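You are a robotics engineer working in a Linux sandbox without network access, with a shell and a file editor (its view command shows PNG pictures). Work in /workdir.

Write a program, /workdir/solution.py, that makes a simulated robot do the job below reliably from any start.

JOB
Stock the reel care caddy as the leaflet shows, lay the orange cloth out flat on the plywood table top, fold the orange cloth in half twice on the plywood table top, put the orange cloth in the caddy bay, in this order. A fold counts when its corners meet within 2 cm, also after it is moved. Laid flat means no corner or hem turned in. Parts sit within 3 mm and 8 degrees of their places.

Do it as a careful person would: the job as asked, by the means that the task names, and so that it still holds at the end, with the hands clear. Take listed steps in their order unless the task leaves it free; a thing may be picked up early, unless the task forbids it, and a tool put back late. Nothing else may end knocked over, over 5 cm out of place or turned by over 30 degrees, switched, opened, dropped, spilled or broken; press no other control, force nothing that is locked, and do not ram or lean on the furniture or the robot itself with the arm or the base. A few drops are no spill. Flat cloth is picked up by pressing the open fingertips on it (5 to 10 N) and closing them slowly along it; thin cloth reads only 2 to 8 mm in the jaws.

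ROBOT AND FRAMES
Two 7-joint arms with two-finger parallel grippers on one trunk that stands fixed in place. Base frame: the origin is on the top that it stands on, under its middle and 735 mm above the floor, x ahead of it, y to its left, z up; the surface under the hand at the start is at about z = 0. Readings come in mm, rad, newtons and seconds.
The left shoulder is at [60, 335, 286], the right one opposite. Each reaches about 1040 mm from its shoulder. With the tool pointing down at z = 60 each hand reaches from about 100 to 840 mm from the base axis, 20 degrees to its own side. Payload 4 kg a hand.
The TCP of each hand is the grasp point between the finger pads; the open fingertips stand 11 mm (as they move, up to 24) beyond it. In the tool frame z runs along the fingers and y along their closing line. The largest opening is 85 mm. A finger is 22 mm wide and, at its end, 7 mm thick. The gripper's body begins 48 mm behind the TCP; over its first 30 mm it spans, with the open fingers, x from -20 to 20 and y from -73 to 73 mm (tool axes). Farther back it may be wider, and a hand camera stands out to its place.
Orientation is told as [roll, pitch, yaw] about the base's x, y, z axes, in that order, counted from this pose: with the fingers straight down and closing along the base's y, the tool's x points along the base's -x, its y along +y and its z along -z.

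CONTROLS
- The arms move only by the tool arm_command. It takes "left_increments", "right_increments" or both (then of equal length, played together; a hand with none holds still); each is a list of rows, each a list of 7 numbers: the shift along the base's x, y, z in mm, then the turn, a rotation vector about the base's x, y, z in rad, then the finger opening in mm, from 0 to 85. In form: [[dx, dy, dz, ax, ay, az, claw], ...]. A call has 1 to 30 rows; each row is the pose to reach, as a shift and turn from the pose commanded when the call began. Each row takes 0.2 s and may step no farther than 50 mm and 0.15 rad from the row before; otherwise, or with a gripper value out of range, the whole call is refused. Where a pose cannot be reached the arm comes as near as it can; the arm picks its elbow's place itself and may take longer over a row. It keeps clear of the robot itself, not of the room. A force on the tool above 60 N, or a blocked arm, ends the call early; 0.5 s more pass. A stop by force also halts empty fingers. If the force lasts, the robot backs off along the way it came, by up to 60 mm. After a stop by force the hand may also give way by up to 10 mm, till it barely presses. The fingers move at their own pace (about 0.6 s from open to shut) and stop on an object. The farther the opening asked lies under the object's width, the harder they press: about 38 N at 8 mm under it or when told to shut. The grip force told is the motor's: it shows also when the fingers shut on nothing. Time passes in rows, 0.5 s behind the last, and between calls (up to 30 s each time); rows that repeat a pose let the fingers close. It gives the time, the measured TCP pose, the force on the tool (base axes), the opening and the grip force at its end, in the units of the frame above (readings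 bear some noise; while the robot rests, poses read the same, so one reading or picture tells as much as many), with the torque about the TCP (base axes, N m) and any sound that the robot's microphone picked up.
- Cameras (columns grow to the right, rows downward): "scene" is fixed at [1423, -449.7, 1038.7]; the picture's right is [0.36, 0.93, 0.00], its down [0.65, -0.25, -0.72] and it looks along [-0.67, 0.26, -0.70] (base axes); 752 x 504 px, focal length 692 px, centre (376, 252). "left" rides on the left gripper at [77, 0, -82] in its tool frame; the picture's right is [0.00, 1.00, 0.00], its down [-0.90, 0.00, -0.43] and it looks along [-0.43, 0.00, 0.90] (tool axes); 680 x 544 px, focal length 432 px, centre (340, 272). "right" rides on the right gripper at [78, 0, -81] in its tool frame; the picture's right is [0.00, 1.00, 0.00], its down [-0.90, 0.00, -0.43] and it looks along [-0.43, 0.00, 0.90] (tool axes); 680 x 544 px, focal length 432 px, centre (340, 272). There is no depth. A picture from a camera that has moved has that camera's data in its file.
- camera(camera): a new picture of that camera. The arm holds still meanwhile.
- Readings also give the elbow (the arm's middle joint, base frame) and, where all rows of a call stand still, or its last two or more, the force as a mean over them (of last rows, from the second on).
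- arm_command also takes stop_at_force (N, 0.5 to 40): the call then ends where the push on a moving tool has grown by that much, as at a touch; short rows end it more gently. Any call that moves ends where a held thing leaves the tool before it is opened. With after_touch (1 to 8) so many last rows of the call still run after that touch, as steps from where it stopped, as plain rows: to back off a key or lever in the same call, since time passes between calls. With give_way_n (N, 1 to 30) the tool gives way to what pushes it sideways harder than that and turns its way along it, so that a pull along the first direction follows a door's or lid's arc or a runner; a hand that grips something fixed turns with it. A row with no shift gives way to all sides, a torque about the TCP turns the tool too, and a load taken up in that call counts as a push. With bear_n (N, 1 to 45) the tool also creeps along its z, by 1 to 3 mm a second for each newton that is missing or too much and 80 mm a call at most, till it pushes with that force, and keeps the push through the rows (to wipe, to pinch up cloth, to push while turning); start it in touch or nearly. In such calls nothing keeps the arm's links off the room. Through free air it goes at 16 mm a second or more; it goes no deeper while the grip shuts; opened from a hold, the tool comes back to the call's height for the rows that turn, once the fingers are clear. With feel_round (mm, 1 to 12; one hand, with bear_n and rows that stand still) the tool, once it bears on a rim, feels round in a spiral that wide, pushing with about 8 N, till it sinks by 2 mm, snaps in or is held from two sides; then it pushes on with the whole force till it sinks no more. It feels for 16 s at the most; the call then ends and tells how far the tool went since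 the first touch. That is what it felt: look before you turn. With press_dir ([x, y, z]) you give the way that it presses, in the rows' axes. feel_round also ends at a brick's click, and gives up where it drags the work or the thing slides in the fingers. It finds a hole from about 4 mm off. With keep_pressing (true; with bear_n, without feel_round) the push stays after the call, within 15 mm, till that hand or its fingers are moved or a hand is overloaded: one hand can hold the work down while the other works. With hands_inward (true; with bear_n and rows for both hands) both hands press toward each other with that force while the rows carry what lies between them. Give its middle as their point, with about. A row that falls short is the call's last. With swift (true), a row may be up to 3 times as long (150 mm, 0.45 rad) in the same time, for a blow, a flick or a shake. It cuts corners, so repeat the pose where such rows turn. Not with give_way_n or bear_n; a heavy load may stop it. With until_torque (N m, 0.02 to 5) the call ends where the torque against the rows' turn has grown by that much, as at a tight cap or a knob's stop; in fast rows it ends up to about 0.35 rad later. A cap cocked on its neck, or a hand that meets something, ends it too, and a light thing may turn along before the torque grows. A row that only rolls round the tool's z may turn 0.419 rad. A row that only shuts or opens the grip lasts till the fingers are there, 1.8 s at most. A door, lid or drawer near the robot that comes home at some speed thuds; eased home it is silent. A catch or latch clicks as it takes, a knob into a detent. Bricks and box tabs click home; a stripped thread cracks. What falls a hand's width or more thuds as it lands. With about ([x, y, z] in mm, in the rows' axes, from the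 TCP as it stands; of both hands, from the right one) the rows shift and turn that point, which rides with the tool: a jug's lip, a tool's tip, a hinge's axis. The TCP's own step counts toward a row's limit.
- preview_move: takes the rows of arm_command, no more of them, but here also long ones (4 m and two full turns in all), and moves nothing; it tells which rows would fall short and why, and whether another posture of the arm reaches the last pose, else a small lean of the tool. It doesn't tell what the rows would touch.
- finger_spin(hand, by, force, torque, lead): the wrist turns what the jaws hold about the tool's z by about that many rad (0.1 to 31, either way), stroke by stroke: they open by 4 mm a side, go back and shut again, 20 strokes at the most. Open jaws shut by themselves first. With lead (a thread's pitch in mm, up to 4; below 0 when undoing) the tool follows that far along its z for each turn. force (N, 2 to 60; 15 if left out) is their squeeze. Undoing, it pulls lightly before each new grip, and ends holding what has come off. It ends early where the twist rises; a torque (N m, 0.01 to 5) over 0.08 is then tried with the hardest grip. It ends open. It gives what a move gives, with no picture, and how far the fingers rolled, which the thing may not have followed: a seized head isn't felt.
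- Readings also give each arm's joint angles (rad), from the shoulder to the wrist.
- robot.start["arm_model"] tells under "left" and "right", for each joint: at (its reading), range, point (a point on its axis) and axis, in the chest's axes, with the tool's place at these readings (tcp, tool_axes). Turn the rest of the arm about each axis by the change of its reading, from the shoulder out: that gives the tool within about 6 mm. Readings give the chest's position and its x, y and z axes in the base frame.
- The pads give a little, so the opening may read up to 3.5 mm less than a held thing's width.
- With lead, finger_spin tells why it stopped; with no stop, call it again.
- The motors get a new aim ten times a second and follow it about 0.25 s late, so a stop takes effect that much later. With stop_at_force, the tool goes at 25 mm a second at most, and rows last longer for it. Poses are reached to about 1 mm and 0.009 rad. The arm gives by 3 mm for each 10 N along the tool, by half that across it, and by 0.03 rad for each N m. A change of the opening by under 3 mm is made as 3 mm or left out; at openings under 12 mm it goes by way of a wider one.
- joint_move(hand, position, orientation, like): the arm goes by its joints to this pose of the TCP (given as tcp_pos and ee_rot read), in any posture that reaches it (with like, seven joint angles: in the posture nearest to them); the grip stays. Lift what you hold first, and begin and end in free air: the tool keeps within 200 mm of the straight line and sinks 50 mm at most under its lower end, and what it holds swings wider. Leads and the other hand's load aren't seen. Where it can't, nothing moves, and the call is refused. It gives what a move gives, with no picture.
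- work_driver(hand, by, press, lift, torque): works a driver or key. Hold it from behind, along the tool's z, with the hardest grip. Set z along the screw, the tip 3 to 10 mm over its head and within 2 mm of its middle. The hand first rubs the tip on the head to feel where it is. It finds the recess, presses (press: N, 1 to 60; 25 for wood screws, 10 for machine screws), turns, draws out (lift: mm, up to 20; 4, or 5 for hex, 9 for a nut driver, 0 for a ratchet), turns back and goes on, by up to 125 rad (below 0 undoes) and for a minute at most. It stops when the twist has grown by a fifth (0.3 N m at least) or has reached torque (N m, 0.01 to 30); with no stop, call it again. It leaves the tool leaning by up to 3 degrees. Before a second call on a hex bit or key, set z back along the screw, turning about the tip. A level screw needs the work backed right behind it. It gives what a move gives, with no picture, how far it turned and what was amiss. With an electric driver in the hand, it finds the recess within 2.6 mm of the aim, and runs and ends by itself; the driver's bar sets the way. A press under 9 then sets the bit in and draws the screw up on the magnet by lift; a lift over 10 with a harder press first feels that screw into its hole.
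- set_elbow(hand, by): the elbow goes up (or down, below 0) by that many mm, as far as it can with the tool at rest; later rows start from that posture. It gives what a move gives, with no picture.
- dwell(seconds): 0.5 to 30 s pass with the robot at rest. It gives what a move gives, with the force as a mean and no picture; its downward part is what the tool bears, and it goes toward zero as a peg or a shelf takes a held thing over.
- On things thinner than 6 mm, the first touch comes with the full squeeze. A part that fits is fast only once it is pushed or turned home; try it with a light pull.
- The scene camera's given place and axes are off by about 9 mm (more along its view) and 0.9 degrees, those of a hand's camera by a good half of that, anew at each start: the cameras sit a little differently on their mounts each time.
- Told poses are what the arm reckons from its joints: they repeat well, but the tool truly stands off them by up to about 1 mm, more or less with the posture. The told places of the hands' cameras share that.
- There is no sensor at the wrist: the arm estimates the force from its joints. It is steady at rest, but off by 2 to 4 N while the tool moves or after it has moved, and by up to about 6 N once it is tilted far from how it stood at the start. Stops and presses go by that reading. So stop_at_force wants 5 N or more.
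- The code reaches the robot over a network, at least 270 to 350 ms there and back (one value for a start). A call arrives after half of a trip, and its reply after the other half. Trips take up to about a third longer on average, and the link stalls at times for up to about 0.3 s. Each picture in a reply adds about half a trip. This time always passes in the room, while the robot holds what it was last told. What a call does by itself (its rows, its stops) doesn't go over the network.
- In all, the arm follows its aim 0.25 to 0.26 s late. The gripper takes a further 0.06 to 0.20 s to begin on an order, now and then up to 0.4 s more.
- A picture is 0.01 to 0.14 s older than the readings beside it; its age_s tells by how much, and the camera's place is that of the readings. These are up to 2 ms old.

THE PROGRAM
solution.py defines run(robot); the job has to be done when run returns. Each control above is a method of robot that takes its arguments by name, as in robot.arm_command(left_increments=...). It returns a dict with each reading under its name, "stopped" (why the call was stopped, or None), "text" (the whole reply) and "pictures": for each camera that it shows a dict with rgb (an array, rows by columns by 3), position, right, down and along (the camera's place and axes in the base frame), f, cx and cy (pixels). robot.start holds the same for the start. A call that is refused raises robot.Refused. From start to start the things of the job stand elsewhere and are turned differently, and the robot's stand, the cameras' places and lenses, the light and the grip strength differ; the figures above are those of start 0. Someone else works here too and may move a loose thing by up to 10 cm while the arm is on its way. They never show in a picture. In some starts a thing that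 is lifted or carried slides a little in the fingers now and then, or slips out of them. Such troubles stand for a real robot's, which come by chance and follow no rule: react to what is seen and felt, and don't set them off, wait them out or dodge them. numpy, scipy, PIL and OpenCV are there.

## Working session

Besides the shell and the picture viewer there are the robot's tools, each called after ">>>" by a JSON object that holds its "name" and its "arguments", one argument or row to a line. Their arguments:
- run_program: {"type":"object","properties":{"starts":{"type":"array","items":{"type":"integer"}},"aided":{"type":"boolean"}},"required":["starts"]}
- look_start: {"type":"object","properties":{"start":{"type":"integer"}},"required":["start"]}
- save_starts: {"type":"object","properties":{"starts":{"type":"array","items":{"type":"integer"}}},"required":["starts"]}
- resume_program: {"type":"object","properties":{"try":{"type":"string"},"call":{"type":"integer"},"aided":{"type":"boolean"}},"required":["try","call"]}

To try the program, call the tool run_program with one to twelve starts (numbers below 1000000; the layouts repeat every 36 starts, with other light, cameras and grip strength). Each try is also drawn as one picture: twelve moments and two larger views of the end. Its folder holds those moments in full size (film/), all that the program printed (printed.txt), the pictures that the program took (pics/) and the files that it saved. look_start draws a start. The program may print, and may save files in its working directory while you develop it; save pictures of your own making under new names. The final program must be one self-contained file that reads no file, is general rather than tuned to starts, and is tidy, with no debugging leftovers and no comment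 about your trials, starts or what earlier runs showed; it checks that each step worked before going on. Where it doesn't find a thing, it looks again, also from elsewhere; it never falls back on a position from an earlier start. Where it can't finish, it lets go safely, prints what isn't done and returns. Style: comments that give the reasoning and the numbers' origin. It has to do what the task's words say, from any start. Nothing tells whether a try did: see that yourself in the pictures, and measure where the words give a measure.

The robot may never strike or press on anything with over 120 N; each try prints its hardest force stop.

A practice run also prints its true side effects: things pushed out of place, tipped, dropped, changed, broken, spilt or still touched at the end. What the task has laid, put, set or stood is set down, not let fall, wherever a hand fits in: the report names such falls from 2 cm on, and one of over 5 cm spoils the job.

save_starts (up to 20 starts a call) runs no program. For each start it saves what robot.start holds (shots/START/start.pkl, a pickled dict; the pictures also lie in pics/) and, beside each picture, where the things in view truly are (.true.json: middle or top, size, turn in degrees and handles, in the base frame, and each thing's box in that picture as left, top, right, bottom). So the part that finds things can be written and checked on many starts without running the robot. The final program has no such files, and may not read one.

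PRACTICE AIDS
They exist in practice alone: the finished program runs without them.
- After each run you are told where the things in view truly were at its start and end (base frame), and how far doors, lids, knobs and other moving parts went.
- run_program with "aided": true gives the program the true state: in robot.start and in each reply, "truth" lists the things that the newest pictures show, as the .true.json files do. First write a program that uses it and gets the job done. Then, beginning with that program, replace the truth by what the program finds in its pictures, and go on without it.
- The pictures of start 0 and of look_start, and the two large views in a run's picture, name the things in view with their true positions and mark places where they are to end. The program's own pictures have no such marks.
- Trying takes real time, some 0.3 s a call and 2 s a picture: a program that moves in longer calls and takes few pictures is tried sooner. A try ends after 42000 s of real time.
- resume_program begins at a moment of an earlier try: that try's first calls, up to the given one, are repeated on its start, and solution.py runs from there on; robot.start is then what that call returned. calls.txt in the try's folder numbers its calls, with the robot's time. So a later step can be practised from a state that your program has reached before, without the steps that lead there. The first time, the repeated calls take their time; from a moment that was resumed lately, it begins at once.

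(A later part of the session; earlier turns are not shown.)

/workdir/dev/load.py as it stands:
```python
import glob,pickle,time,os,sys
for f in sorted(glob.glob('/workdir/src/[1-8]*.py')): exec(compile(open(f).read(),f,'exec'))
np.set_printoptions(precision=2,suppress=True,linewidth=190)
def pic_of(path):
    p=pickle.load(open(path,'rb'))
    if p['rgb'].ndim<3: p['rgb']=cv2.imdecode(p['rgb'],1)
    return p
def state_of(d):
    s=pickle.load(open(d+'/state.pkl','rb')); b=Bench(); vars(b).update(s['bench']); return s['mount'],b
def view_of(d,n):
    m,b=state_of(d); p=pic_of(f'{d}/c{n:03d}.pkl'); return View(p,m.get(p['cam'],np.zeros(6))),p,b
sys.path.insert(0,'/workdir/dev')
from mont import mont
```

```bash
cd /workdir; cat src/50_bench.py; cat dev/dry2.py dev/mock.py
```

```text
# --------------------------------------------------------------------------- the bench

# The hand as balls in the tool frame (x, y, z, radius): knuckles, body, camera, wrist.
HAND_BALLS = np.array([[0, 0, -8, 16], [0, 38, -50, 28], [0, -38, -50, 28], [-12, 0, -100, 45],
                       [75, 0, -97, 32], [55, 22, -152, 35], [55, -22, -152, 35],
                       [0, 0, -160, 48], [0, 0, -230, 52], [0, 0, -310, 66]], float)
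UPPER_ARM, FOREARM = 421.0, 314.0
LEAFLET_HEIGHT, LEAFLET_SLOPE = 265.0, np.radians(60)
TALLEST = 95.0          # top of the tallest container in the caddy
WALLS = np.array([at(-CADDY_HALF, 0), at(CADDY_HALF, RACK_Z)])
RACK = np.array([[HOLE_U[0] - 20, HOLE_V - 20, 0], [HOLE_U[-1] + 8, HOLE_V + 20, TALLEST]])
CELL = 5.0
BEND = 1.93             # of the wrist; its joint allows 2.04
TWIST = 2.65            # of the camera from the far side; the last joint allows 3.05


def forearm_of(hand, wrist):
    """From the wrist to the elbow, with the elbow up."""
    span, along = min(dist(wrist, SHOULDER[hand]), LONGEST), unit(wrist - SHOULDER[hand])
    back = (span ** 2 + FOREARM ** 2 - UPPER_ARM ** 2) / (2 * span)
    return unit(UP - along * along[2]) * np.sqrt(max(FOREARM ** 2 - back ** 2, 0)) - along * back


def wrist_bend(hand, pose):
    return np.arccos(np.clip(-unit(forearm_of(hand, wrist_of(pose))) @ axes_of(pose)[:, 2], -1, 1))


def twist(hand, pose):
    return abs(wrap(pose[3] - heading(outward(hand, pose))))


def can_take(hand, pose):
    """Whether the pose is in reach, with the last two joints well off their stops."""
    wrist = wrist_of(pose)
    return bool(SHORTEST <= dist(wrist, SHOULDER[hand]) <= LONGEST + 1
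                and np.hypot(*(wrist - SHOULDER[hand])[:2]) > 160
                and np.hypot(*wrist[:2]) > 150                         # off the trunk
                and wrist_bend(hand, pose) < BEND and twist(hand, pose) < TWIST)


def overlook(hand, spot, height, short=0.13):
    """A pose whose camera sees the spot from that height, as nearly from above as it can."""
    way = outward(hand, at(spot, 0))
    for back in sorted(range(-200, 600, 20), key=lambda b: abs(b - height / 10)):
        # Aiming short by that angle puts the spot in the half of the picture free of fingers.
        pose = pose_at((0, 0, 0), heading(way), way * (CAMERA_PITCH + np.arctan2(back, height) - short))
        pose[:3] = at(spot, height) - back * way - axes_of(pose) @ CAMERA
        wrist = wrist_of(pose)
        # Not over the first joint, nor with the wrist straight: the elbow would swing aside.
        if (SHORTEST + 15 < dist(wrist, SHOULDER[hand]) <= LONGEST and (wrist - SHOULDER[hand]) @ way > 160
                and wrist_bend(hand, pose) > 0.4):
            return pose
    return None


def arm_balls(hand, pose):
    """Centres and radii of balls that enclose the hand and the forearm, out to the elbow."""
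    centres = pose[:3] + HAND_BALLS[:, :3] @ axes_of(pose).T
    forearm = centres[-1] + np.outer([0.25, 0.5, 0.75, 1], forearm_of(hand, centres[-1]))
    return np.vstack([centres, forearm]), np.append(HAND_BALLS[:, 3], [55.0] * 4)


def gap_between(poses):
    """The least distance between the two arms at these poses."""
    def whole_arm(hand):
        centres, radii = arm_balls(hand, poses[hand])
        upper = centres[-1] + np.outer([0.2, 0.4, 0.6, 0.8, 1], SHOULDER[hand] - centres[-1])
        return np.vstack([centres, upper]), np.append(radii, [65.0] * 5)

    (a, ra), (b, rb) = map(whole_arm, HANDS)
    return (np.linalg.norm(a[:, None] - b, axis=2) - ra[:, None] - rb).min()


def outside_box(points, low, high):
    return np.linalg.norm(np.maximum(np.maximum(low - points, points - high), 0), axis=-1)


class Bench:
    """What the pictures have shown of the table: caddy, leaflet and the free top."""

    def __init__(self):
        self.caddy = {}       # by hand: each arm's reckoning is about 1 mm off the other's
        self.white = {}       # by hand: the labels' colour in that camera
        self.cells = grid((500, -100), (750, 850), CELL, 0)
        self.top = np.zeros(self.cells.shape[:2], bool)
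        self.room = None      # distance of each cell from the border of the free top
        self.leaflet = None   # its two ends in u and its foot in v
        self.edge = None      # a point on the table's edge in front of the bay, and the way in

    def frame(self):
        return np.mean(list(self.caddy.values()), 0)

    def add_view(self, hand, view):
        """Plywood and cloth are warmer than the labels; the floor and the leaflet are not."""
        pixels = view.project(self.cells)
        tones = cv2.GaussianBlur(view.sample(view.tones(self.white[hand]), pixels), (0, 0), 1)
        warm = (tones[..., 0] + tones[..., 1] > 0.13) & (tones[..., 2] > -1.3) & view.sees(pixels)
        warm = cv2.morphologyEx(warm.astype(np.uint8), cv2.MORPH_OPEN, np.ones((5, 5), np.uint8))
        labels = cv2.connectedComponents(warm, connectivity=4)[1]
        self.top |= (labels == np.bincount(labels[warm > 0], minlength=1).argmax()) & (warm > 0)
        self.map_room()
        self.find_edge(hand, view)

    def map_room(self):
        local = from_base(self.frame(), self.cells)[..., :2]
        caddy = (np.abs(local) < CADDY_HALF).all(-1)
        free = binary_fill_holes(self.top | caddy) & ~caddy
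        self.room = CELL * (distance_transform_edt(free) - distance_transform_edt(~free))
        # The leaflet is what covers the top behind the rack; its ends are sought from outside.
        def first_covered(u, v):
            line = np.column_stack(np.broadcast_arrays(u, v, 0))
            return line[(self.room_at(to_base(self.frame(), line)) < 0).argmax()]

        foot = min(first_covered(u, np.arange(150, 400, CELL))[1] for u in (-80, -40, 0, 40))
        ends = [first_covered(side * np.arange(400, 0, -CELL), foot + 60)[0] for side in (-1, 1)]
        self.leaflet = (*ends, foot - 15)   # it may stand a little askew

    def find_edge(self, hand, view):
        """Fit a line to the table's edge in front of the bay, if the view shows enough of it."""
        rays = to_base(self.frame(), grid((200, -400), (400, 200), 1, 0).transpose(1, 0, 2)[::10])
        pixels = view.project(rays)
        seen, warm = view.sees(pixels), view.sample(view.tones(self.white[hand]), pixels)[..., :2].sum(-1)
        table = warm[seen & (self.room_at(rays) > 20)]
        if len(table) < 1000:
            return
        # The edge is the steepest rise from the floor to the plywood, where no cloth lies on it.
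        plywood = np.percentile(table, 20)
        rise = gaussian_filter1d(np.minimum(warm, plywood), 2, axis=1, order=1)
        rise *= ~maximum_filter1d(~seen | (warm > plywood + 0.4), 25, axis=1)
        marks = rays[np.arange(len(rays)), rise.argmax(1)][rise.max(1) > 0.02]
        lines = [np.abs(np.cross(marks - a, unit(b - a))[:, 2]) < 1.5
                 for a, b in itertools.combinations(marks[::2], 2)]
        if lines and max(map(np.sum, lines)) > 14:
            middle, along, _ = fit_line(marks[max(lines, key=np.sum)])
            if along @ toward(self.frame()[2]) > 0.8:
                self.edge = middle, np.cross(UP, along)

    def overhang(self, points):
        return (self.edge[0] - points) @ self.edge[1]

    def shift_caddy(self, hand, pose):
        change = pose - self.caddy[hand]
        self.caddy = {hand: old + change for hand, old in self.caddy.items()}

    def check_caddy(self, hand, view):
        """Correct the caddy's pose by a few mm from a close view; False if it isn't there."""
        share, pose, _ = fit_rack(view, self.caddy[hand])
        if share > 0.1:
            self.shift_caddy(hand, pose)
        return share > 0.1

    def follow_caddy(self, hand, view, least=0.4):
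        """Find the caddy anew in a view from above: it stands loose, and someone may move it."""
        for half, spread in ((180, 0.05), (300, 0.6)):
            share, pose, _ = refind_rack(view, self.caddy[hand], half, spread)
            if share > least:
                self.shift_caddy(hand, pose)
                self.map_room()
                return True
        return False

    def room_at(self, points):
        """How far these points lie inside the free top; below zero outside it."""
        index = (np.asarray(points)[..., 1::-1] - self.cells[0, 0, 1::-1]) / CELL
        room = map_coordinates(self.room, index.reshape(-1, 2).T, order=1, mode="nearest")
        return room.reshape(index.shape[:-1])

    def cloth_room(self, points):
        """The same for the cloth, which also keeps off the robot's feet."""
        feet = [np.linalg.norm((points - foot)[..., :2], axis=-1) for foot in SHOULDER.values()]
        return np.minimum.reduce([self.room_at(points), points[..., 0] - 120, *np.subtract(feet, 130)])

    def sliding_room(self, points):
        """The same for cloth that may jut over the front edge."""
        return self.cloth_room(points + np.maximum(self.overhang(points) + 90, 0)[..., None] * self.edge[1])

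    def over_tall_things(self, points):
        """Whether cloth that hangs at these points would brush the rack or the leaflet."""
        local = from_base(self.frame(), points) * [1, 1, 0]
        first, last, foot = self.leaflet
        return min(outside_box(local, *box).min()
                   for box in (RACK, ([first, foot, 0], [last, foot + 250, 0]))) < 10

    def clearance(self, hand, pose, tallest_in_bay=0.0):
        """How far the arm keeps off the caddy, what stands in it and the leaflet."""
        centres, radii = arm_balls(hand, pose)
        local = from_base(self.frame(), centres)
        u, v, z = local.T
        first, last, foot = self.leaflet or (-400, 400, CADDY_HALF[1])
        face = (foot - v) * np.sin(LEAFLET_SLOPE) + z * np.cos(LEAFLET_SLOPE)
        aside = np.maximum(first - u, u - last)
        front = np.maximum(face, z - LEAFLET_HEIGHT)
        leaflet = np.where((aside > 0) & (front > 0), np.hypot(aside, front),
                           np.maximum(aside, front))
        walls = outside_box(local, WALLS[0], at(WALLS[1], max(RACK_Z, tallest_in_bay)))
        return (np.minimum.reduce([leaflet, walls, outside_box(local, *RACK)]) - radii).min()


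def route(bench, hand, start, goal, lowest):
    """Up, across and down to the goal, crossing no lower than lowest and clear of the bench."""
    for z in np.arange(lowest, 451, 30):
        ends = [reaching(hand, changed(pose, z=max(pose[2], z))) for pose in (start, goal)]
        ends[0][3] = ends[1][3] + wrap(ends[0][3] - ends[1][3])
        if all(bench.clearance(hand, pose, TALLEST) > 15 for pose in np.linspace(*ends, 12)[1:-1]):
            break
    return [changed(ends[0], opening=start[6]), ends[1], goal]


def travel(rig, bench, hand, goal, lowest=130.0):
    return rig.go(hand, *route(bench, hand, rig.pose(hand), goal, lowest))


def travel_both(rig, bench, goals, afresh=False):
    """Bring both empty hands to their goals: at once, in turn, or with one parked meanwhile."""
    def ways(plan):
        now = {hand: rig.pose(hand) for hand in HANDS}
        for stage in plan:
            yield {hand: unwound(hand, [now[hand], *(route(bench, hand, now[hand], stage[hand], 130)
                                                     if hand in stage else [now[hand]] * 3)])
                   for hand in HANDS}
            now.update(stage)

    def gap(plan):
        return min(gap_between({hand: way[k] + t * (way[k + 1] - way[k]) for hand, way in stage.items()})
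                   for stage in ways(plan) for k in range(3) for t in (0.2, 0.4, 0.6, 0.8))

    for hand in HANDS:   # all plans count on raised elbows
        rig.raise_elbow(hand, arm_balls(hand, rig.pose(hand))[0][-1, 2])
    in_turn = [[{hand: goals[hand]} for hand in order] for order in (HANDS, HANDS[::-1])]
    plans = [[goals], *in_turn, *([{hand: parking(hand) for hand in plan[1]}, *plan] for plan in in_turn)]
    for stage in list(ways(next((plan for plan in plans if gap(plan) > 5), max(plans[1:], key=gap)))):
        moving = {hand: way[1:] for hand, way in stage.items() if np.ptp(way, axis=0).max() > 0.01}
        if moving:
            rig.move(moving)
    if all(dist(rig.pose(hand)[:3], goals[hand][:3]) < 10 for hand in HANDS):
        return True
    if afresh:
        return False
    unwind_both(rig)   # a joint has met its stop, or one arm the other
    return travel_both(rig, bench, goals, True)


def unwind_both(rig):
    rig.move({hand: [reaching(hand, changed(rig.pose(hand), z=450))] for hand in HANDS})
    for hand in HANDS * 2:
        if dist(rig.pose(hand)[:3], parking(hand)[:3]) > 20 or abs(rig.read[hand + "_joint angles"][2]) > 0.6:
            rig.unwind(hand)


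def park(rig, bench, hand):
    if dist(rig.pose(hand)[:3], parking(hand)[:3]) > 20:
        travel(rig, bench, hand, parking(hand))


def above(hand, p, turned=0.0):
    """Fingers down over the point, the camera turned by so much from the far side."""
    return reaching(hand, pose_at(p, heading(outward(hand, p)) + turned))


def find_caddy(rig, bench, hand):
    """Look over the table, spot by spot, till the rack shows; gives the caddy's rough pose."""
    for spot in ((400, -80), (400, 200), (400, -380), (700, 150), (700, -300)):
        pose = overlook(hand, spot, 560)
        if pose is None:
            continue
        travel(rig, bench, hand, pose) if bench.caddy else rig.go(hand, pose)
        view = rig.look(hand)
        share, caddy, edges = fit_rack(
            view, find_rack(view, spot, 450, np.radians(np.arange(0, 360, 3)))[1], True)
        if share > 0.45:
            return caddy, (view, edges)
    raise Trouble("the caddy wasn't found")


def calibrate(rig, bench, hand):
    """Find the caddy, and from views of its rack the camera's true mount.

    Turning the hand tells the mount's shift from the caddy's, moving it tells their turns apart.
    """
    caddy, overview = find_caddy(rig, bench, hand)
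    sightings = [overview]
    for u, z, turned in ((70, 260, -1.2), (0, 320, 0), (-70, 240, 1.2), (-60, 300, 0.6),
                         (60, 260, -0.6), (0, 250, 0)):
        rig.go(hand, above(hand, to_base(caddy, (u, 60, z)), turned))
        rig.wait(0.5)
        view = rig.look(hand)
        share, _, edges = refind_rack(view, caddy, 180, 0.05, True)
        if share > 0.45:
            sightings.append((view, edges))
        if len(sightings) >= 4:
            pose, mount, misfits = fit_mount(sightings, caddy)
            if max(misfits) < 0.5:   # pixels
                rig.mount[hand], bench.caddy[hand] = mount, pose
                bench.white[hand] = label_white(overview[0].place(mount), pose)
                bench.add_view(hand, overview[0])
                return
            del sightings[int(np.argmax(misfits))]
    raise Trouble(f"the {hand} camera couldn't be calibrated on the caddy")


def nearer_hand(p):
    return min(HANDS, key=lambda hand: dist(p[:2], SHOULDER[hand][:2]))


def other(hand):
    return HANDS[hand == "left"]


def survey(rig):
    """Calibrate both cameras and map the table round the caddy."""
    bench = Bench()
    unwind_both(rig)
    for hand in HANDS:
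        calibrate(rig, bench, hand)
        for u, v in itertools.product((-400, 400), (-170, 170)):
            spot = to_base(bench.caddy[hand], (u, v, 0))
            pose = overlook(hand, spot, 600)
            if spot[0] > 250 and nearer_hand(spot) == hand and pose is not None:
                travel(rig, bench, hand, pose)
                bench.add_view(hand, rig.look(hand))
        park(rig, bench, hand)
    return bench


"""dry2.py start...: the cloth pipeline against a mock robot and a kinematic cloth"""
exec(open('/workdir/dev/mock.py').read())
exec(open('/workdir/dev/maps.py').read().split('\n',1)[1])
exec(open('/workdir/src/90_run.py').read())
_rep=Mock.rep
def rep(s):
    r=_rep(s)
    for h in HANDS: r[h+'_elbow']=[0,0,900]; r[h+'_joint angles']=[0]*7; r[h+'_gripper_width']=max(s.w[h],4.5)
    return r
Mock.rep=rep
G={}
def draw(q,c): poly(G['b'],G['im'],q,c,1)
def timed(owner,name):
    f=owner[name] if isinstance(owner,dict) else getattr(owner,name)
    def g(*a,**k):
        t=time.process_time(); c=G['m'].clock; r=f(*a,**k); print('  %s cpu %.1f sim %.0f'%(name,time.process_time()-t,G['m'].clock-c), '-> None' if r is None and name[0]!='_' else ''); return r
    owner.__setitem__(name,g) if isinstance(owner,dict) else setattr(owner,name,g)
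def view_of_(self,spot,height):
    hand=nearer_hand(spot)
    for height in range(height,601,40):
        pose=overlook(hand,spot,height,0.25)
        if pose is not None and self.bench.clearance(hand,pose)>15 and self.alone(hand,pose): return None
    print('!! no view of',spot)
Handling.view_of=view_of_
def look_at(self,spot,height): self.view_of(spot,height); return polygon(np.array([at(p,2) for p in G['q']]))
Handling.look_at=look_at
rng=np.random.default_rng(int(os.environ.get('SEED',0)))
def jitter(q,mm,rad): c=q.mean(0); return (q-c)@turn(rng.normal(0,rad)).T+c+at(rng.normal(0,mm,2),0)
_lay=Spreading.lay
def lay(self,hold,way,lane): _lay(self,hold,way,lane); G['q']=jitter(laid_quad(lane,SPREAD),10,0.05); draw(G['q'],(0,140,255)); print('  laid',lane)
Spreading.lay=lay
def landed(self,lane,w): G['q']=jitter(laid_quad(lane,FOLD),6,0.02); draw(G['q'],(0,160,0)); print('  fold lane',lane); return np.append(G['q'][:2,:2].mean(0),heading(axis_of(G['q'])))
Folding.landed_hem=landed
_slide=Handling.slide
def slide(self,jobs):
    r=_slide(self,jobs)
    if r: G['q']=jitter(r[0],2.5,0.03); draw(G['q'],(255,0,255)); print('  slid to',r[0].mean(0),'turn %.2f'%r[1])
    return r
Handling.slide=slide
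_sp=slide_plan
def slide_plan(b,jobs):
    r=_sp(b,jobs)
    if r: cv2.polylines(G['im'],[np.array([px(b,p[:3]) for p in r[1]])],False,(255,0,255),1); print('  slide',r[0],len(r[1]),'lean %.2f'%max(np.hypot(*p[4:6]) for p in r[1]))
    return r
_bf=Folding.by_the_faces
def bf(self,quads,then,th):
    r=_bf(self,quads,then,th); q=G['q']
    if r:
        G['q']=rectangle(q[:2].mean(0)+axis_of(q)*SIDE/2,axis_of(q),SIDE/2,SIDE/2) if then is folding_over else to_base(self.bench.frame(),rectangle(at(BAY_MIDDLE-[77,0],0),toward(0),155,155)); draw(G['q'],(255,0,0))
    return r
Folding.by_the_faces=bf
_te=Folding.to_the_edge
def te(self,*a):
    r=_te(self,*a)
    if r: print('  clamp',r[1],'take',r[2][-1],'end',r[3][-1],'loose',self.loose); cv2.polylines(G['im'],[np.array([px(self.bench,p[:3]) for p in r[2]+r[3]+r[4]])],False,(0,0,0),1)
    return r
Folding.to_the_edge=te
_mv=Rig.move
def mv(self,ways,*a,**k):
    for h,w in ways.items():
        for q in w:
            if not can_take(h,q) and os.environ.get('V'): print('!! cannot take',h,q,sys._getframe(1).f_code.co_name,sys._getframe(2).f_code.co_name)
    return _mv(self,ways,*a,**k)
Rig.move=mv
for o,n in ((Spreading,'__init__'),(Folding,'__init__'),(Spreading,'spread_plans'),(Spreading,'drag'),(Spreading,'tidy'),(Folding,'first_fold'),(Folding,'second_fold'),(Folding,'stow'),(globals(),'fold_places'),(globals(),'edge_places')): timed(o,n)
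PATIENCE=900; ims=[]
for s in sys.argv[1:]:
    d='runs/009_start'+s; mount,b=state_of(d); b.edge=None; print('==',s,b.frame())
    b.edge=to_base(b.frame(),(200,-400,0)),toward(b.frame()[2]+np.pi/2)
    G.update(b=b,im=canvas(b),m=Mock()); rig=Rig(G['m'])
    t=[x for x in pic_of(sorted(glob.glob(d+'/c*.pkl'))[-1])['truth'] if x['name']=='orange cloth']
    c=to_base(b.frame(),(370,-60,0)); G['q']=jitter(rectangle(c-toward(0)*110,toward(0),220,270),30,1.0); draw(G['q'],(80,80,80))
    steps=list(STEPS)
    try: put_cloth_away(rig,b,steps)
    except Trouble as e: print('TROUBLE',e)
    print('steps left',steps,'clock %.0f'%G['m'].clock,'calls',G['m'].n); ims.append(G['im'])
show(ims)
exec(open('/workdir/dev/load.py').read())
class Mock:
    class Refused(Exception): pass
    def __init__(s):
        s.st = {}; s.clock = 0; s.n = 0; s.p = {h: parking(h)[:3].copy() for h in HANDS}; s.R = {h: axes_of(parking(h)) for h in HANDS}; s.w = dict.fromkeys(HANDS, 85.0); s.start = s.rep(); s.worst = []
    def rep(s):
        r = dict(stopped=None, clock=s.clock)
        for h in HANDS:
            r[h + '_tcp_pos'] = s.p[h].copy(); r[h + '_ee_rot'] = Rot.from_matrix(s.R[h] @ DOWN_AXES).as_euler('xyz'); r[h + '_gripper_width'] = max(s.w[h], 3); r[h + '_force'] = np.array([0, -3 * (1 if h == 'left' else -1), 0.]); r[h + '_grip_force'] = 30
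        return r
    def arm_command(s, **k):
        s.n += 1; n = 0
        for h in HANDS:
            rows = k.get(h + '_increments')
            if rows:
                rows = np.array(rows); n = len(rows); assert n <= 30
                prev = np.zeros(7)
                for r in rows:
                    assert dist(r[:3], prev[:3]) <= 50, (r, prev); assert (Rot.from_rotvec(r[3:6]) * Rot.from_rotvec(prev[3:6]).inv()).magnitude() <= 0.15, (r, prev); assert 0 <= r[6] <= 85; prev = r
                if 'stop_at_force' in k and len(k) > 2: rows = rows[:max(1, n // 3)]
                s.p[h] = s.p[h] + rows[-1][:3]; s.R[h] = Rot.from_rotvec(rows[-1][3:6]).as_matrix() @ s.R[h]; s.w[h] = rows[-1][6]
        s.clock += 0.2 * n + 0.9; return s.rep()
    def dwell(s, seconds): s.clock += seconds + 0.4; return s.rep()
def polygon(q):
    cells = grid(np.mean(q, 0), (400, 400), 1.0, 2.0); m = np.zeros(cells.shape[:2], np.uint8); cv2.fillPoly(m, [np.round(np.array(q)[:, :2] - cells[0, 0, :2]).astype(np.int32)], 1); return Outline(cells, m > 0, True)
```

```bash
cd /workdir; cat dev/spreads.py; python3 dev/spreads.py '046_start*' 0 | cut -c1-220 | head -100
```

```text
"""spreads.py glob: one line for each spread, with the depth of the true corners inside the outline before and after"""
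exec(open('/workdir/dev/load.py').read())
import json,re
def outline_of(d,e):
    f=f"tmp/ol_{d[5:]}_{e['n']}.pkl"
    v,p,b=view_of(d,e['n']); b.map_room() if not hasattr(b,'room') or b.room is None else 0
    return see_cloth(b,p['cam'],v,np.mean(e['quad'],0).tolist()+[0])
for d in sorted(glob.glob('runs/'+sys.argv[1]),key=lambda d:int(d.split('start')[-1])):
    last=None; pend=None
    for l in open(d+'/log.txt'):
        if l.startswith('EV '):
            e=json.loads(l[3:])
            if e['kind']=='look':
                if pend:
                    e0,pts,lane,over,w,st=pend; o0,o1=np.array(e0['own']),np.array(e['own']); a,b=outline_of(d,e0),outline_of(d,e)
                    ks=[int(np.argmin(np.linalg.norm(o0[:,:2]-p[:2],axis=1))) for p in pts]; rest=[k for k in range(4) if k not in ks]
                    if e0['open']>float(sys.argv[2]) and a and b: print('%2s #%d %.2f>%.2f'%(d[14:],e0['n'],e0['open'],e['open']),'k',ks,'d',[int(dist(o0[k,:2],p[:2])) for k,p in zip(ks,pts)],'ang',[int(p[2]) for p in pts],'w',w,'span',st,'in0',a.inside(o0[ks]).astype(int),a.inside(o0[rest]).astype(int),'in1',b.inside(o1[ks]).astype(int),b.inside(o1[rest]).astype(int),'hem %d'%dist(*o1[ks]),'lane',lane,over)
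                    pend=None
                last=e
        elif l.startswith('NOTE spread'):
            pts=[np.array([float(a),float(b),float(c)]) for a,b,c in re.findall(r'\(array\(\[ *(-?[\d.]+), *(-?[\d.]+)\]\), (-?\d+)\)',l)]
            m=[float(x) for x in re.findall(r'-?\d[\d.]*(?:e[-+]\d+)?',l.split('Lane')[1].replace('float64',''))]
            pend=[last,pts,(int(m[0]),int(m[1]),int(np.degrees(np.arctan2(m[5],m[4])))),l.split('over')[-1].strip(),None,None]
        elif l.startswith('NOTE pinch') and pend: pend[4]=l[l.find('['):l.find(']')+1]
        elif l.startswith('NOTE stretch') and pend: pend[5]=l.split()[-1]
 1 #137 0.30>0.80 k [3, 1] d [34, 59] ang [-5, -60] w [2.8, 1.9] span 158 in0 [-1  6] [-8 -8] in1 [-5 -8] [-2 -2] hem 409 lane (430, -470, 45) -0.7
 1 #156 0.80>0.99 k [2, 3] d [34, 35] ang [-2, -4] w [2.8, 2.8] span 220 in0 [-2 -5] [-2 -8] in1 [-3 -5] [-16  -1] hem 311 lane (370, -510, 29) -1.0
 1 #207 0.99>1.00 k [1, 2] d [38, 36] ang [-1, 6] w [2.8, 2.8] span 218 in0 [-1 -4] [-1 -5] in1 [-4 -3] [ -1 -13] hem 313 lane (370, -510, 29) -1.0
 1 #289 0.47>0.65 k [1, 3] d [39, 121] ang [-48, 19] w [3.7, 2.8] span 299 in0 [-2  0] [-1  0] in1 [-1 70] [ 1 -2] hem 237 lane (430, -470, 45) -0.3
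 1 #308 0.65>0.98 k [1, 2] d [39, 35] ang [-50, -3] w [2.5, 2.8] span 231 in0 [-1 -2] [ 1 70] in1 [  0 -21] [-3  3] hem 315 lane (630, -270, -135) -1.0
 5 #145 0.33>0.60 k [3, 0] d [34, 38] ang [-1, 79] w [2.4, 3.6] span 182 in0 [-2 -3] [15 -1] in1 [-3 -4] [ 2 -3] hem 279 lane (670, -230, 60) -0.9
 5 #162 0.60>0.96 k [2, 3] d [40, 33] ang [-11, 16] w [2.8, 2.8] span 216 in0 [-3 -3] [-4  2] in1 [-2 -2] [-26  -2] hem 309 lane (670, -230, 60) -1.0
 5 #220 0.99>0.81 k [1, 2] d [36, 33] ang [-2, 6] w [2.8, 2.8] span 206 in0 [ 0 -2] [-29  -2] in1 [29  1] [-2 -2] hem 259 lane (750, 10, -90) 1.0
 5 #235 0.81>0.95 k [2, 3] d [12, 36] ang [-1, -4] w [2.0, 2.8] span 249 in0 [ 1 -2] [-2 29] in1 [-9 -4] [-3 -2] hem 299 lane (750, 10, -90) -1.0
 5 #255 0.95>0.89 k [2, 1] d [39, 37] ang [7, 4] w [2.8, 2.8] span 229 in0 [-9 -2] [-3 -4] in1 [-2 -5] [-18   2] hem 283 lane (670, -230, 60) -1.0
 5 #333 0.92>0.80 k [3, 2] d [22, 34] ang [1, 5] w [2.4, 2.8] span 185 in0 [-1 -2] [-18  -6] in1 [33 -2] [1 1] hem 232 lane (750, 10, -90) 1.0
 5 #348 0.80>0.95 k [0, 1] d [32, 42] ang [-6, -42] w [2.8, 2.4] span 213 in0 [1 1] [-2 33] in1 [-2 12] [-27  -1] hem 266 lane (670, -230, 60) -1.0
 8 #139 0.24>0.68 k [3, 1] d [32, 37] ang [-13, 24] w [2.3, 2.7] span 201 in0 [-2 21] [-7  0] in1 [-1  6] [-1 -5] hem 316 lane (630, -110, 0) -0.5
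 8 #157 0.68>0.89 k [3, 2] d [37, 36] ang [20, -5] w [2.3, 2.7] span 216 in0 [-1 -5] [-1  6] in1 [17 -2] [-4 -3] hem 242 lane (790, 30, -90) -1.0
 8 #175 0.89>0.88 k [3, 0] d [14, 39] ang [11, 3] w [48.3, 48.3] span None in0 [17 -4] [-3 -2] in1 [ 7 -4] [-2 -2] hem 292 lane (630, -110, 0) -1.0
 8 #187 0.88>0.86 k [3, 0] d [31, 39] ang [12, -1] w [2.7, 2.1] span 205 in0 [ 7 -4] [-2 -2] in1 [ 9 -3] [-2 -3] hem 280 lane (630, -110, 0) -1.0
 8 #203 0.86>0.94 k [2, 1] d [35, 36] ang [1, 2] w [2.7, 2.3] span 217 in0 [-3 -2] [-3  9] in1 [16 -3] [-5  9] hem 251 lane (790, 30, -90) -1.0
 8 #221 0.94>0.96 k [1, 0] d [40, 37] ang [-25, -4] w [3.1, 2.3] span 220 in0 [-3 -5] [16  9] in1 [-1 -4] [-3  5] hem 304 lane (790, 30, -90) -1.0
 9 #135 0.28>0.27 k [3, 2] d [33, 23] ang [-39, -13] w [2.9, 6.8] span 235 in0 [ 0 -3] [-9  6] in1 [-1 -7] [0 9] hem 229 lane (770, -270, 90) -0.1
 9 #155 0.27>0.34 k [0, 1] d [73, 41] ang [-36, 13] w [2.9, 2.4] span 83 in0 [0 9] [-7 -1] in1 [44 18] [-37  -2] hem 145 lane (630, -30, 0) -0.5
 9 #170 0.34>0.41 k [3, 0] d [38, 64] ang [-3, -16] w [2.4, 5.3] span 111 in0 [-2 44] [ 18 -37] in1 [-1 69] [ 1 68] hem 236 lane (630, -30, 0) -1.0
 9 #187 0.41>0.63 k [3, 1] d [66, 38] ang [-12, -36] w [4.0, 3.5] span 245 in0 [-1  1] [69 68] in1 [  9 -23] [64 -2] hem 343 lane (790, -250, 90) -0.4
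 9 #203 0.63>0.93 k [2, 3] d [35, 16] ang [2, 11] w [2.9, 2.0] span 214 in0 [-2  9] [ 64 -23] in1 [-1 -3] [-5 30] hem 299 lane (630, -30, 0) -1.0
 9 #242 0.95>0.79 k [2, 3] d [35, 37] ang [7, 0] w [2.9, 2.9] span 199 in0 [-1 -3] [-5 30] in1 [15 -5] [-6  2] hem 264 lane (790, 30, -90) 1.0
 9 #258 0.79>0.86 k [3, 0] d [22, 35] ang [-18, 0] w [3.3, 2.4] span 182 in0 [-5 -6] [ 2 15] in1 [-1 -3] [ 5 -2] hem 235 lane (790, 30, -90) -1.0
 9 #274 0.86>0.27 k [2, 1] d [33, 32] ang [-5, -40] w [2.4, 2.9] span 399 in0 [-2  5] [-3 -1] in1 [14 18] [ 28 -70] hem 157 lane (790, -250, 90) -1.0
 9 #294 0.27>0.48 k [0, 2] d [57, 4] ang [2, -12] w [11.7, 2.0] span 186 in0 [28 14] [ 18 -70] in1 [-1 -1] [53 -3] hem 297 lane (790, 30, -90) -0.0
 9 #311 0.48>0.68 k [1, 3] d [51, 51] ang [-32, 11] w [2.9, 3.3] span 245 in0 [53 -3] [-1 -1] in1 [ 0 -1] [70  1] hem 376 lane (630, -30, 0) -0.7
 9 #326 0.68>0.95 k [2, 3] d [32, 33] ang [16, -15] w [2.9, 2.4] span 220 in0 [ 1 -1] [70  0] in1 [-2 -1] [-3  1] hem 306 lane (930, -110, -180) -1.0
10 #149 0.24>0.73 k [3, 0] d [36, 37] ang [-4, 40] w [3.2, 5.6] span 181 in0 [-1 -9] [ 24 -21] in1 [-2 -5] [-1 -4] hem 297 lane (630, -110, 0) -0.7
10 #165 0.73>0.81 k [2, 1] d [36, 62] ang [16, -6] w [2.4, 2.0] span 188 in0 [-4 -1] [-5 -2] in1 [17  2] [-3 -1] hem 211 lane (790, 90, -90) -1.0
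10 #183 0.81>0.81 k [2, 3] d [55, 34] ang [10, 5] w [2.7, 2.7] span 154 in0 [17 -1] [-3  2] in1 [ 9 -2] [-1 -2] hem 199 lane (630, -110, 0) -1.0
10 #201 0.81>0.85 k [1, 0] d [37, 35] ang [-13, -6] w [6.8, 4.4] span 207 in0 [-2 -1] [ 9 -2] in1 [ 0 -2] [ 5 -4] hem 295 lane (790, 30, -90) -1.0
10 #218 0.85>0.93 k [0, 3] d [40, 33] ang [0, 3] w [2.4, 2.7] span 227 in0 [-2 -4] [0 5] in1 [11 -3] [ 0 10] hem 244 lane (790, 30, -90) -1.0
10 #236 0.93>0.93 k [0, 1] d [27, 34] ang [-3, 7] w [4.1, 2.7] span 208 in0 [11  0] [10 -3] in1 [16  0] [-2  6] hem 293 lane (630, -110, 0) -1.0
10 #300 0.95>0.76 k [0, 1] d [29, 38] ang [-1, 9] w [4.1, 2.7] span 204 in0 [16  0] [-3  7] in1 [56  1] [2 2] hem 235 lane (790, 30, -90) 1.0
10 #316 0.76>0.95 k [1, 2] d [18, 33] ang [-12, -3] w [2.0, 2.4] span 260 in0 [1 2] [56  2] in1 [-1 -2] [0 5] hem 305 lane (790, 30, -90) -1.0
10 #336 0.95>0.97 k [1, 0] d [38, 33] ang [1, 0] w [2.4, 2.7] span 218 in0 [-1  0] [-2  5] in1 [13 -1] [0 4] hem 266 lane (630, -110, 0) -1.0
11 #143 0.31>0.54 k [3, 0] d [39, 36] ang [6, 22] w [2.5, 4.0] span 172 in0 [-3 -4] [28 10] in1 [ 4 -3] [ 9 -2] hem 216 lane (630, -10, 0) -0.8
11 #158 0.54>0.57 k [3, 2] d [36, 35] ang [17, -20] w [48.4, 48.0] span None in0 [ 4 -2] [-3  9] in1 [16 -1] [-1 12] hem 295 lane (790, 30, -90) -0.9
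11 #168 0.57>0.89 k [3, 2] d [21, 33] ang [29, -21] w [1.9, 2.5] span 238 in0 [16 -1] [-1 12] in1 [20 -2] [-2  1] hem 295 lane (770, 30, -90) -0.9
11 #221 0.90>0.83 k [2, 1] d [38, 35] ang [15, 2] w [2.5, 2.8] span 227 in0 [-12   0] [-3 16] in1 [12 32] [-1 -2] hem 251 lane (630, -10, 0) 1.0
11 #254 0.80>0.86 k [3, 0] d [37, 34] ang [-1, -3] w [2.5, 2.8] span 215 in0 [-3 -2] [10 16] in1 [15 18] [1 1] hem 257 lane (630, -10, 0) 1.0
11 #297 0.85>0.83 k [2, 1] d [36, 33] ang [-1, 2] w [2.8, 2.5] span 219 in0 [0 0] [-2 20] in1 [8 3] [ 0 34] hem 275 lane (630, -10, 0) 1.0
11 #332 0.80>0.87 k [1, 0] d [21, 37] ang [33, 2] w [1.6, 1.6] span 250 in0 [ 2 -2] [12 29] in1 [20  7] [-1 34] hem 291 lane (790, 30, -90) 1.0
12 #149 0.28>0.69 k [3, 0] d [33, 37] ang [9, 23] w [2.7, 4.4] span 187 in0 [ -1 -17] [28 -7] in1 [-2  9] [23 -3] hem 274 lane (630, -110, 0) -0.8
12 #169 0.69>0.95 k [3, 2] d [31, 38] ang [5, -3] w [2.7, 2.7] span 218 in0 [-2 -3] [ 9 23] in1 [-2 -3] [-2  3] hem 303 lane (790, 30, -90) -1.0
12 #223 0.97>0.78 k [3, 0] d [38, 34] ang [4, -2] w [2.7, 2.7] span 206 in0 [-2 -1] [ 0 -3] in1 [22  1] [-3 -2] hem 259 lane (790, 30, -90) 1.0
12 #238 0.78>0.94 k [2, 1] d [35, 48] ang [-10, -65] w [2.0, 3.1] span 225 in0 [-2 -3] [ 1 22] in1 [12 -2] [-1 -2] hem 253 lane (770, -250, 90) -1.0
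12 #256 0.94>0.87 k [3, 2] d [36, 23] ang [0, 1] w [2.7, 4.1] span 202 in0 [-2 12] [-1 -2] in1 [-2 11] [-2 19] hem 294 lane (630, -110, 0) -1.0
12 #273 0.87>0.86 k [3, 2] d [35, 26] ang [-5, 7] w [2.7, 3.7] span 207 in0 [-2 11] [-2 19] in1 [-3 -1] [-2 27] hem 276 lane (630, -110, 0) -1.0
12 #291 0.86>0.95 k [3, 0] d [36, 44] ang [4, -44] w [2.7, 2.4] span 220 in0 [-3 -2] [27 -1] in1 [-1 -1] [17  0] hem 309 lane (790, 30, -90) -1.0
12 #347 0.99>0.79 k [3, 2] d [37, 33] ang [0, -3] w [2.4, 2.7] span 216 in0 [-2 -1] [-2 29] in1 [38  0] [-1 24] hem 257 lane (790, 30, -90) 1.0
12 #362 0.79>0.96 k [3, 0] d [21, 39] ang [-12, 9] w [3.1, 2.7] span 214 in0 [38 -1] [24  0] in1 [ 5 -2] [16 -2] hem 303 lane (630, -110, 0) -1.0
13 #139 0.23>0.41 k [3, 0] d [37, 43] ang [-34, 22] w [2.8, 4.4] span 166 in0 [-4 -8] [0 0] in1 [-2 -7] [-2  1] hem 284 lane (630, -110, 0) -0.5
13 #154 0.41>0.97 k [3, 2] d [34, 38] ang [-52, -9] w [2.3, 2.8] span 196 in0 [-2  1] [-7 -2] in1 [-5 -5] [-1  0] hem 304 lane (790, 30, -90) -1.0
13 #266 0.42>0.44 k [2, 1] d [116, 144] ang [-1, -1] w [2.8, 3.7] span 154 in0 [15 -7] [-2 -3] in1 [-3 -1] [-3 -3] hem 303 lane (630, -110, 0) -0.8
13 #281 0.44>0.42 k [2, 0] d [129, 146] ang [1, -10] w [2.3, 2.8] span 151 in0 [-3 -3] [-1 -3] in1 [-2  2] [ 0 31] hem 262 lane (630, -110, 0) -0.8
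13 #296 0.42>0.55 k [3, 0] d [91, 15] ang [-32, -30] w [2.8, 2.8] span 285 in0 [31  2] [ 0 -2] in1 [-5 -2] [-17  19] hem 266 lane (630, -110, 0) -0.1
13 #311 0.55>0.98 k [3, 0] d [42, 31] ang [-10, 0] w [2.3, 2.3] span 204 in0 [-5 -2] [-17  19] in1 [-4 -5] [-1  1] hem 311 lane (790, 30, -90) -1.0
14 #147 0.24>0.51 k [3, 0] d [35, 37] ang [1, 36] w [2.4, 6.8] span 179 in0 [-1 -7] [27 -4] in1 [ 0 -9] [ 0 -3] hem 264 lane (630, -10, 0) -0.4
14 #166 0.51>0.52 k [2, 1] d [32, 40] ang [18, 32] w [48.0, 48.4] span None in0 [-3  0] [-9  0] in1 [-2 -2] [-7  0] hem 252 lane (770, -210, 90) -1.0
14 #178 0.52>0.55 k [2, 0] d [32, 49] ang [35, 45] w [2.8, 2.8] span 338 in0 [-2 -7] [-2  0] in1 [ -1 -18] [56 -3] hem 348 lane (770, -210, 90) -0.5
14 #199 0.55>0.28 k [3, 2] d [41, 36] ang [-28, -10] w [2.4, 2.0] span 247 in0 [-3 -1] [-18  56] in1 [42 -2] [16 27] hem 258 lane (790, 30, -90) -1.0
14 #216 0.28>0.77 k [2, 3] d [70, 27] ang [-1, -8] w [2.4, 2.0] span 208 in0 [-2 42] [16 27] in1 [ 0 66] [3 1] hem 259 lane (630, -10, 0) -0.4
14 #232 0.77>0.85 k [1, 0] d [30, 31] ang [5, 26] w [2.8, 2.0] span 198 in0 [1 3] [ 0 66] in1 [-1 -3] [-3 51] hem 232 lane (790, 30, -90) -1.0
14 #256 0.85>0.86 k [1, 2] d [12, 38] ang [8, 8] w [2.4, 2.4] span 224 in0 [-1 -3] [-3 51] in1 [ 3 -2] [13 -4] hem 301 lane (630, -10, 0) -1.0
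14 #272 0.86>0.84 k [1, 2] d [33, 33] ang [-4, 6] w [3.2, 2.8] span 201 in0 [ 3 -2] [13 -4] in1 [ 1 -3] [37  5] hem 305 lane (630, -10, 0) -1.0
14 #291 0.84>0.86 k [1, 2] d [30, 37] ang [-24, 5] w [2.8, 2.8] span 216 in0 [ 1 -3] [37  5] in1 [ 1 -2] [36  7] hem 306 lane (630, -10, 0) -1.0
14 #306 0.86>0.89 k [1, 2] d [34, 35] ang [-16, 1] w [2.8, 2.8] span 219 in0 [ 1 -2] [36  7] in1 [ 0 -3] [16  6] hem 305 lane (630, -10, 0) -1.0
14 #323 0.89>0.89 k [1, 2] d [32, 37] ang [-9, -2] w [2.4, 2.8] span 218 in0 [ 0 -3] [16  6] in1 [ 0 -2] [16  6] hem 304 lane (630, -10, 0) -1.0
14 #341 0.89>0.89 k [1, 2] d [31, 34] ang [-8, -1] w [2.8, 2.4] span 218 in0 [ 0 -2] [16  6] in1 [ 1 -3] [13  6] hem 309 lane (630, -10, 0) -1.0
16 #151 0.30>0.47 k [3, 1] d [35, 50] ang [-38, -4] w [2.4, 6.1] span 116 in0 [ 0 26] [-14   9] in1 [28 23] [-12  -4] hem 130 lane (630, -10, 0) -0.8
16 #166 0.47>0.49 k [2, 1] d [38, 33] ang [32, 40] w [2.7, 2.0] span 286 in0 [-4 23] [-12  28] in1 [4 6] [2 8] hem 221 lane (630, -10, 0) 0.5
16 #181 0.49>0.45 k [2, 0] d [22, 74] ang [-3, -14] w [3.1, 2.4] span 261 in0 [4 2] [6 8] in1 [2 9] [7 3] hem 353 lane (630, -10, 0) -0.7
16 #198 0.45>0.51 k [2, 0] d [14, 83] ang [35, 18] w [2.4, 2.4] span 259 in0 [2 9] [7 3] in1 [ 2 -1] [76  3] hem 378 lane (630, -10, 0) -0.2
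16 #215 0.51>0.69 k [2, 3] d [40, 28] ang [-22, 2] w [3.1, 2.7] span 256 in0 [2 3] [-1 76] in1 [0 0] [-5 39] hem 300 lane (790, 130, -90) -1.0
16 #232 0.69>0.73 k [2, 0] d [65, 41] ang [40, 36] w [2.4, 2.4] span 298 in0 [ 0 -5] [39  0] in1 [ 2 -3] [76  1] hem 428 lane (630, -10, 0) -0.8
16 #247 0.73>0.81 k [2, 3] d [29, 31] ang [-8, -2] w [2.7, 3.1] span 219 in0 [2 1] [-3 76] in1 [ 7 10] [-8  6] hem 273 lane (630, -10, 0) 1.0
16 #288 0.80>0.81 k [1, 0] d [14, 43] ang [14, 4] w [2.7, 2.0] span 202 in0 [ 8 -8] [ 9 15] in1 [16 11] [-1  5] hem 254 lane (630, -10, 0) 1.0
16 #301 0.81>0.81 k [2, 3] d [34, 34] ang [-1, -2] w [2.7, 2.7] span 202 in0 [-1  5] [11 16] in1 [ 8 40] [-1 12] hem 218 lane (630, -10, 0) 1.0
16 #314 0.81>0.79 k [2, 3] d [39, 30] ang [0, 2] w [2.7, 2.7] span 160 in0 [ 8 40] [-1 12] in1 [11 18] [-2 12] hem 231 lane (630, -10, 0) -1.0
16 #329 0.79>0.74 k [2, 3] d [41, 25] ang [-2, 14] w [8.5, 2.0] span 229 in0 [11 18] [-2 12] in1 [-8  1] [-3 15] hem 278 lane (630, -10, 0) -1.0
16 #345 0.74>0.71 k [2, 3] d [34, 32] ang [35, 3] w [4.4, 3.7] span 193 in0 [-8  1] [-3 15] in1 [ 3 -3] [-2 10] hem 262 lane (630, -10, 0) -1.0
19 #139 0.26>0.34 k [0, 2] d [47, 54] ang [46, -32] w [8.4, 3.2] span 142 in0 [-3 -5] [21 -1] in1 [-3  1] [14 -1] hem 234 lane (450, -450, 45) -0.5
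19 #155 0.34>0.69 k [3, 2] d [40, 53] ang [-10, 39] w [2.4, 2.8] span 191 in0 [-1  1] [-3 14] in1 [-1  1] [-3 19] hem 289 lane (650, -250, -135) -0.3
19 #173 0.69>0.82 k [3, 0] d [37, 35] ang [-4, 9] w [2.4, 2.8] span 178 in0 [-1 -3] [19  1] in1 [-3 -2] [ 7 32] hem 301 lane (450, -450, 45) -1.0
19 #188 0.82>0.43 k [3, 0] d [42, 33] ang [-66, 4] w [1.6, 2.4] span 242 in0 [-3 -2] [ 7 32] in1 [61 -2] [42  0] hem 257 lane (450, -450, 45) -1.0
19 #205 0.43>0.74 k [3, 0] d [53, 35] ang [-15, -38] w [3.2, 2.8] span 236 in0 [61 -2] [42  0] in1 [ 19 -11] [7 5] hem 299 lane (450, -450, 45) -0.5
19 #221 0.74>0.80 k [2, 3] d [33, 32] ang [-2, -15] w [2.8, 2.8] span 121 in0 [ 5 19] [-11   7] in1 [-4 64] [-27   5] hem 151 lane (410, -490, 45) -1.0
19 #240 0.80>0.97 k [1, 2] d [33, 37] ang [19, 1] w [3.2, 2.8] span 202 in0 [ 5 -4] [-27  64] in1 [ 4 -2] [ 4 -5] hem 293 lane (450, -450, 45) -1.0
19 #326 0.48>0.35 k [3, 0] d [142, 34] ang [-31, -34] w [3.2, 3.6] span 244 in0 [ 1 -3] [-6  1] in1 [-1  6] [ 0 -1] hem 238 lane (450, -450, 45) -0.0
19 #342 0.35>0.28 k [3, 0] d [122, 65] ang [48, 34] w [5.2, 2.4] span 256 in0 [-1  6] [ 0 -1] in1 [-3 -3] [1 0] hem 250 lane (650, -250, -135) -0.2
31 #154 0.26>0.50 k [3, 1] d [37, 40] ang [-1, -63] w [2.4, 6.1] span 140 in0 [-1 13] [ -3 -19] in1 [-1 39] [-10  -2] hem 215 lane (510, -530, 60) -0.7
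31 #173 0.50>0.84 k [2, 3] d [39, 33] ang [-19, 23] w [2.4, 2.7] span 208 in0 [-2 -1] [-10  39] in1 [-2 -4] [-4  2] hem 293 lane (510, -530, 60) -0.8
31 #192 0.84>0.94 k [1, 0] d [27, 40] ang [11, -8] w [2.4, 2.7] span 213 in0 [ 2 -4] [-2 -4] in1 [ -1 -26] [-1 12] hem 299 lane (730, -330, -150) -1.0
31 #209 0.94>0.89 k [2, 3] d [45, 19] ang [46, 15] w [2.0, 2.4] span 217 in0 [-1 12] [-26  -1] in1 [-3 11] [-8 -1] hem 301 lane (510, -530, 60) -1.0
31 #228 0.89>0.91 k [1, 0] d [35, 43] ang [28, -30] w [2.4, 3.1] span 201 in0 [-1 -8] [-3 11] in1 [ 0 -2] [-4 -7] hem 307 lane (650, -250, -105) -1.0
31 #247 0.91>0.94 k [1, 0] d [36, 32] ang [16, -18] w [2.7, 2.7] span 216 in0 [ 0 -2] [-4 -7] in1 [ 1 -3] [-3  4] hem 311 lane (650, -270, -105) -1.0
31 #289 0.97>0.77 k [1, 0] d [35, 36] ang [7, -5] w [2.7, 2.7] span 214 in0 [ 1 -3] [-4 10] in1 [25  1] [ 0 -1] hem 257 lane (510, -530, 60) 1.0
```

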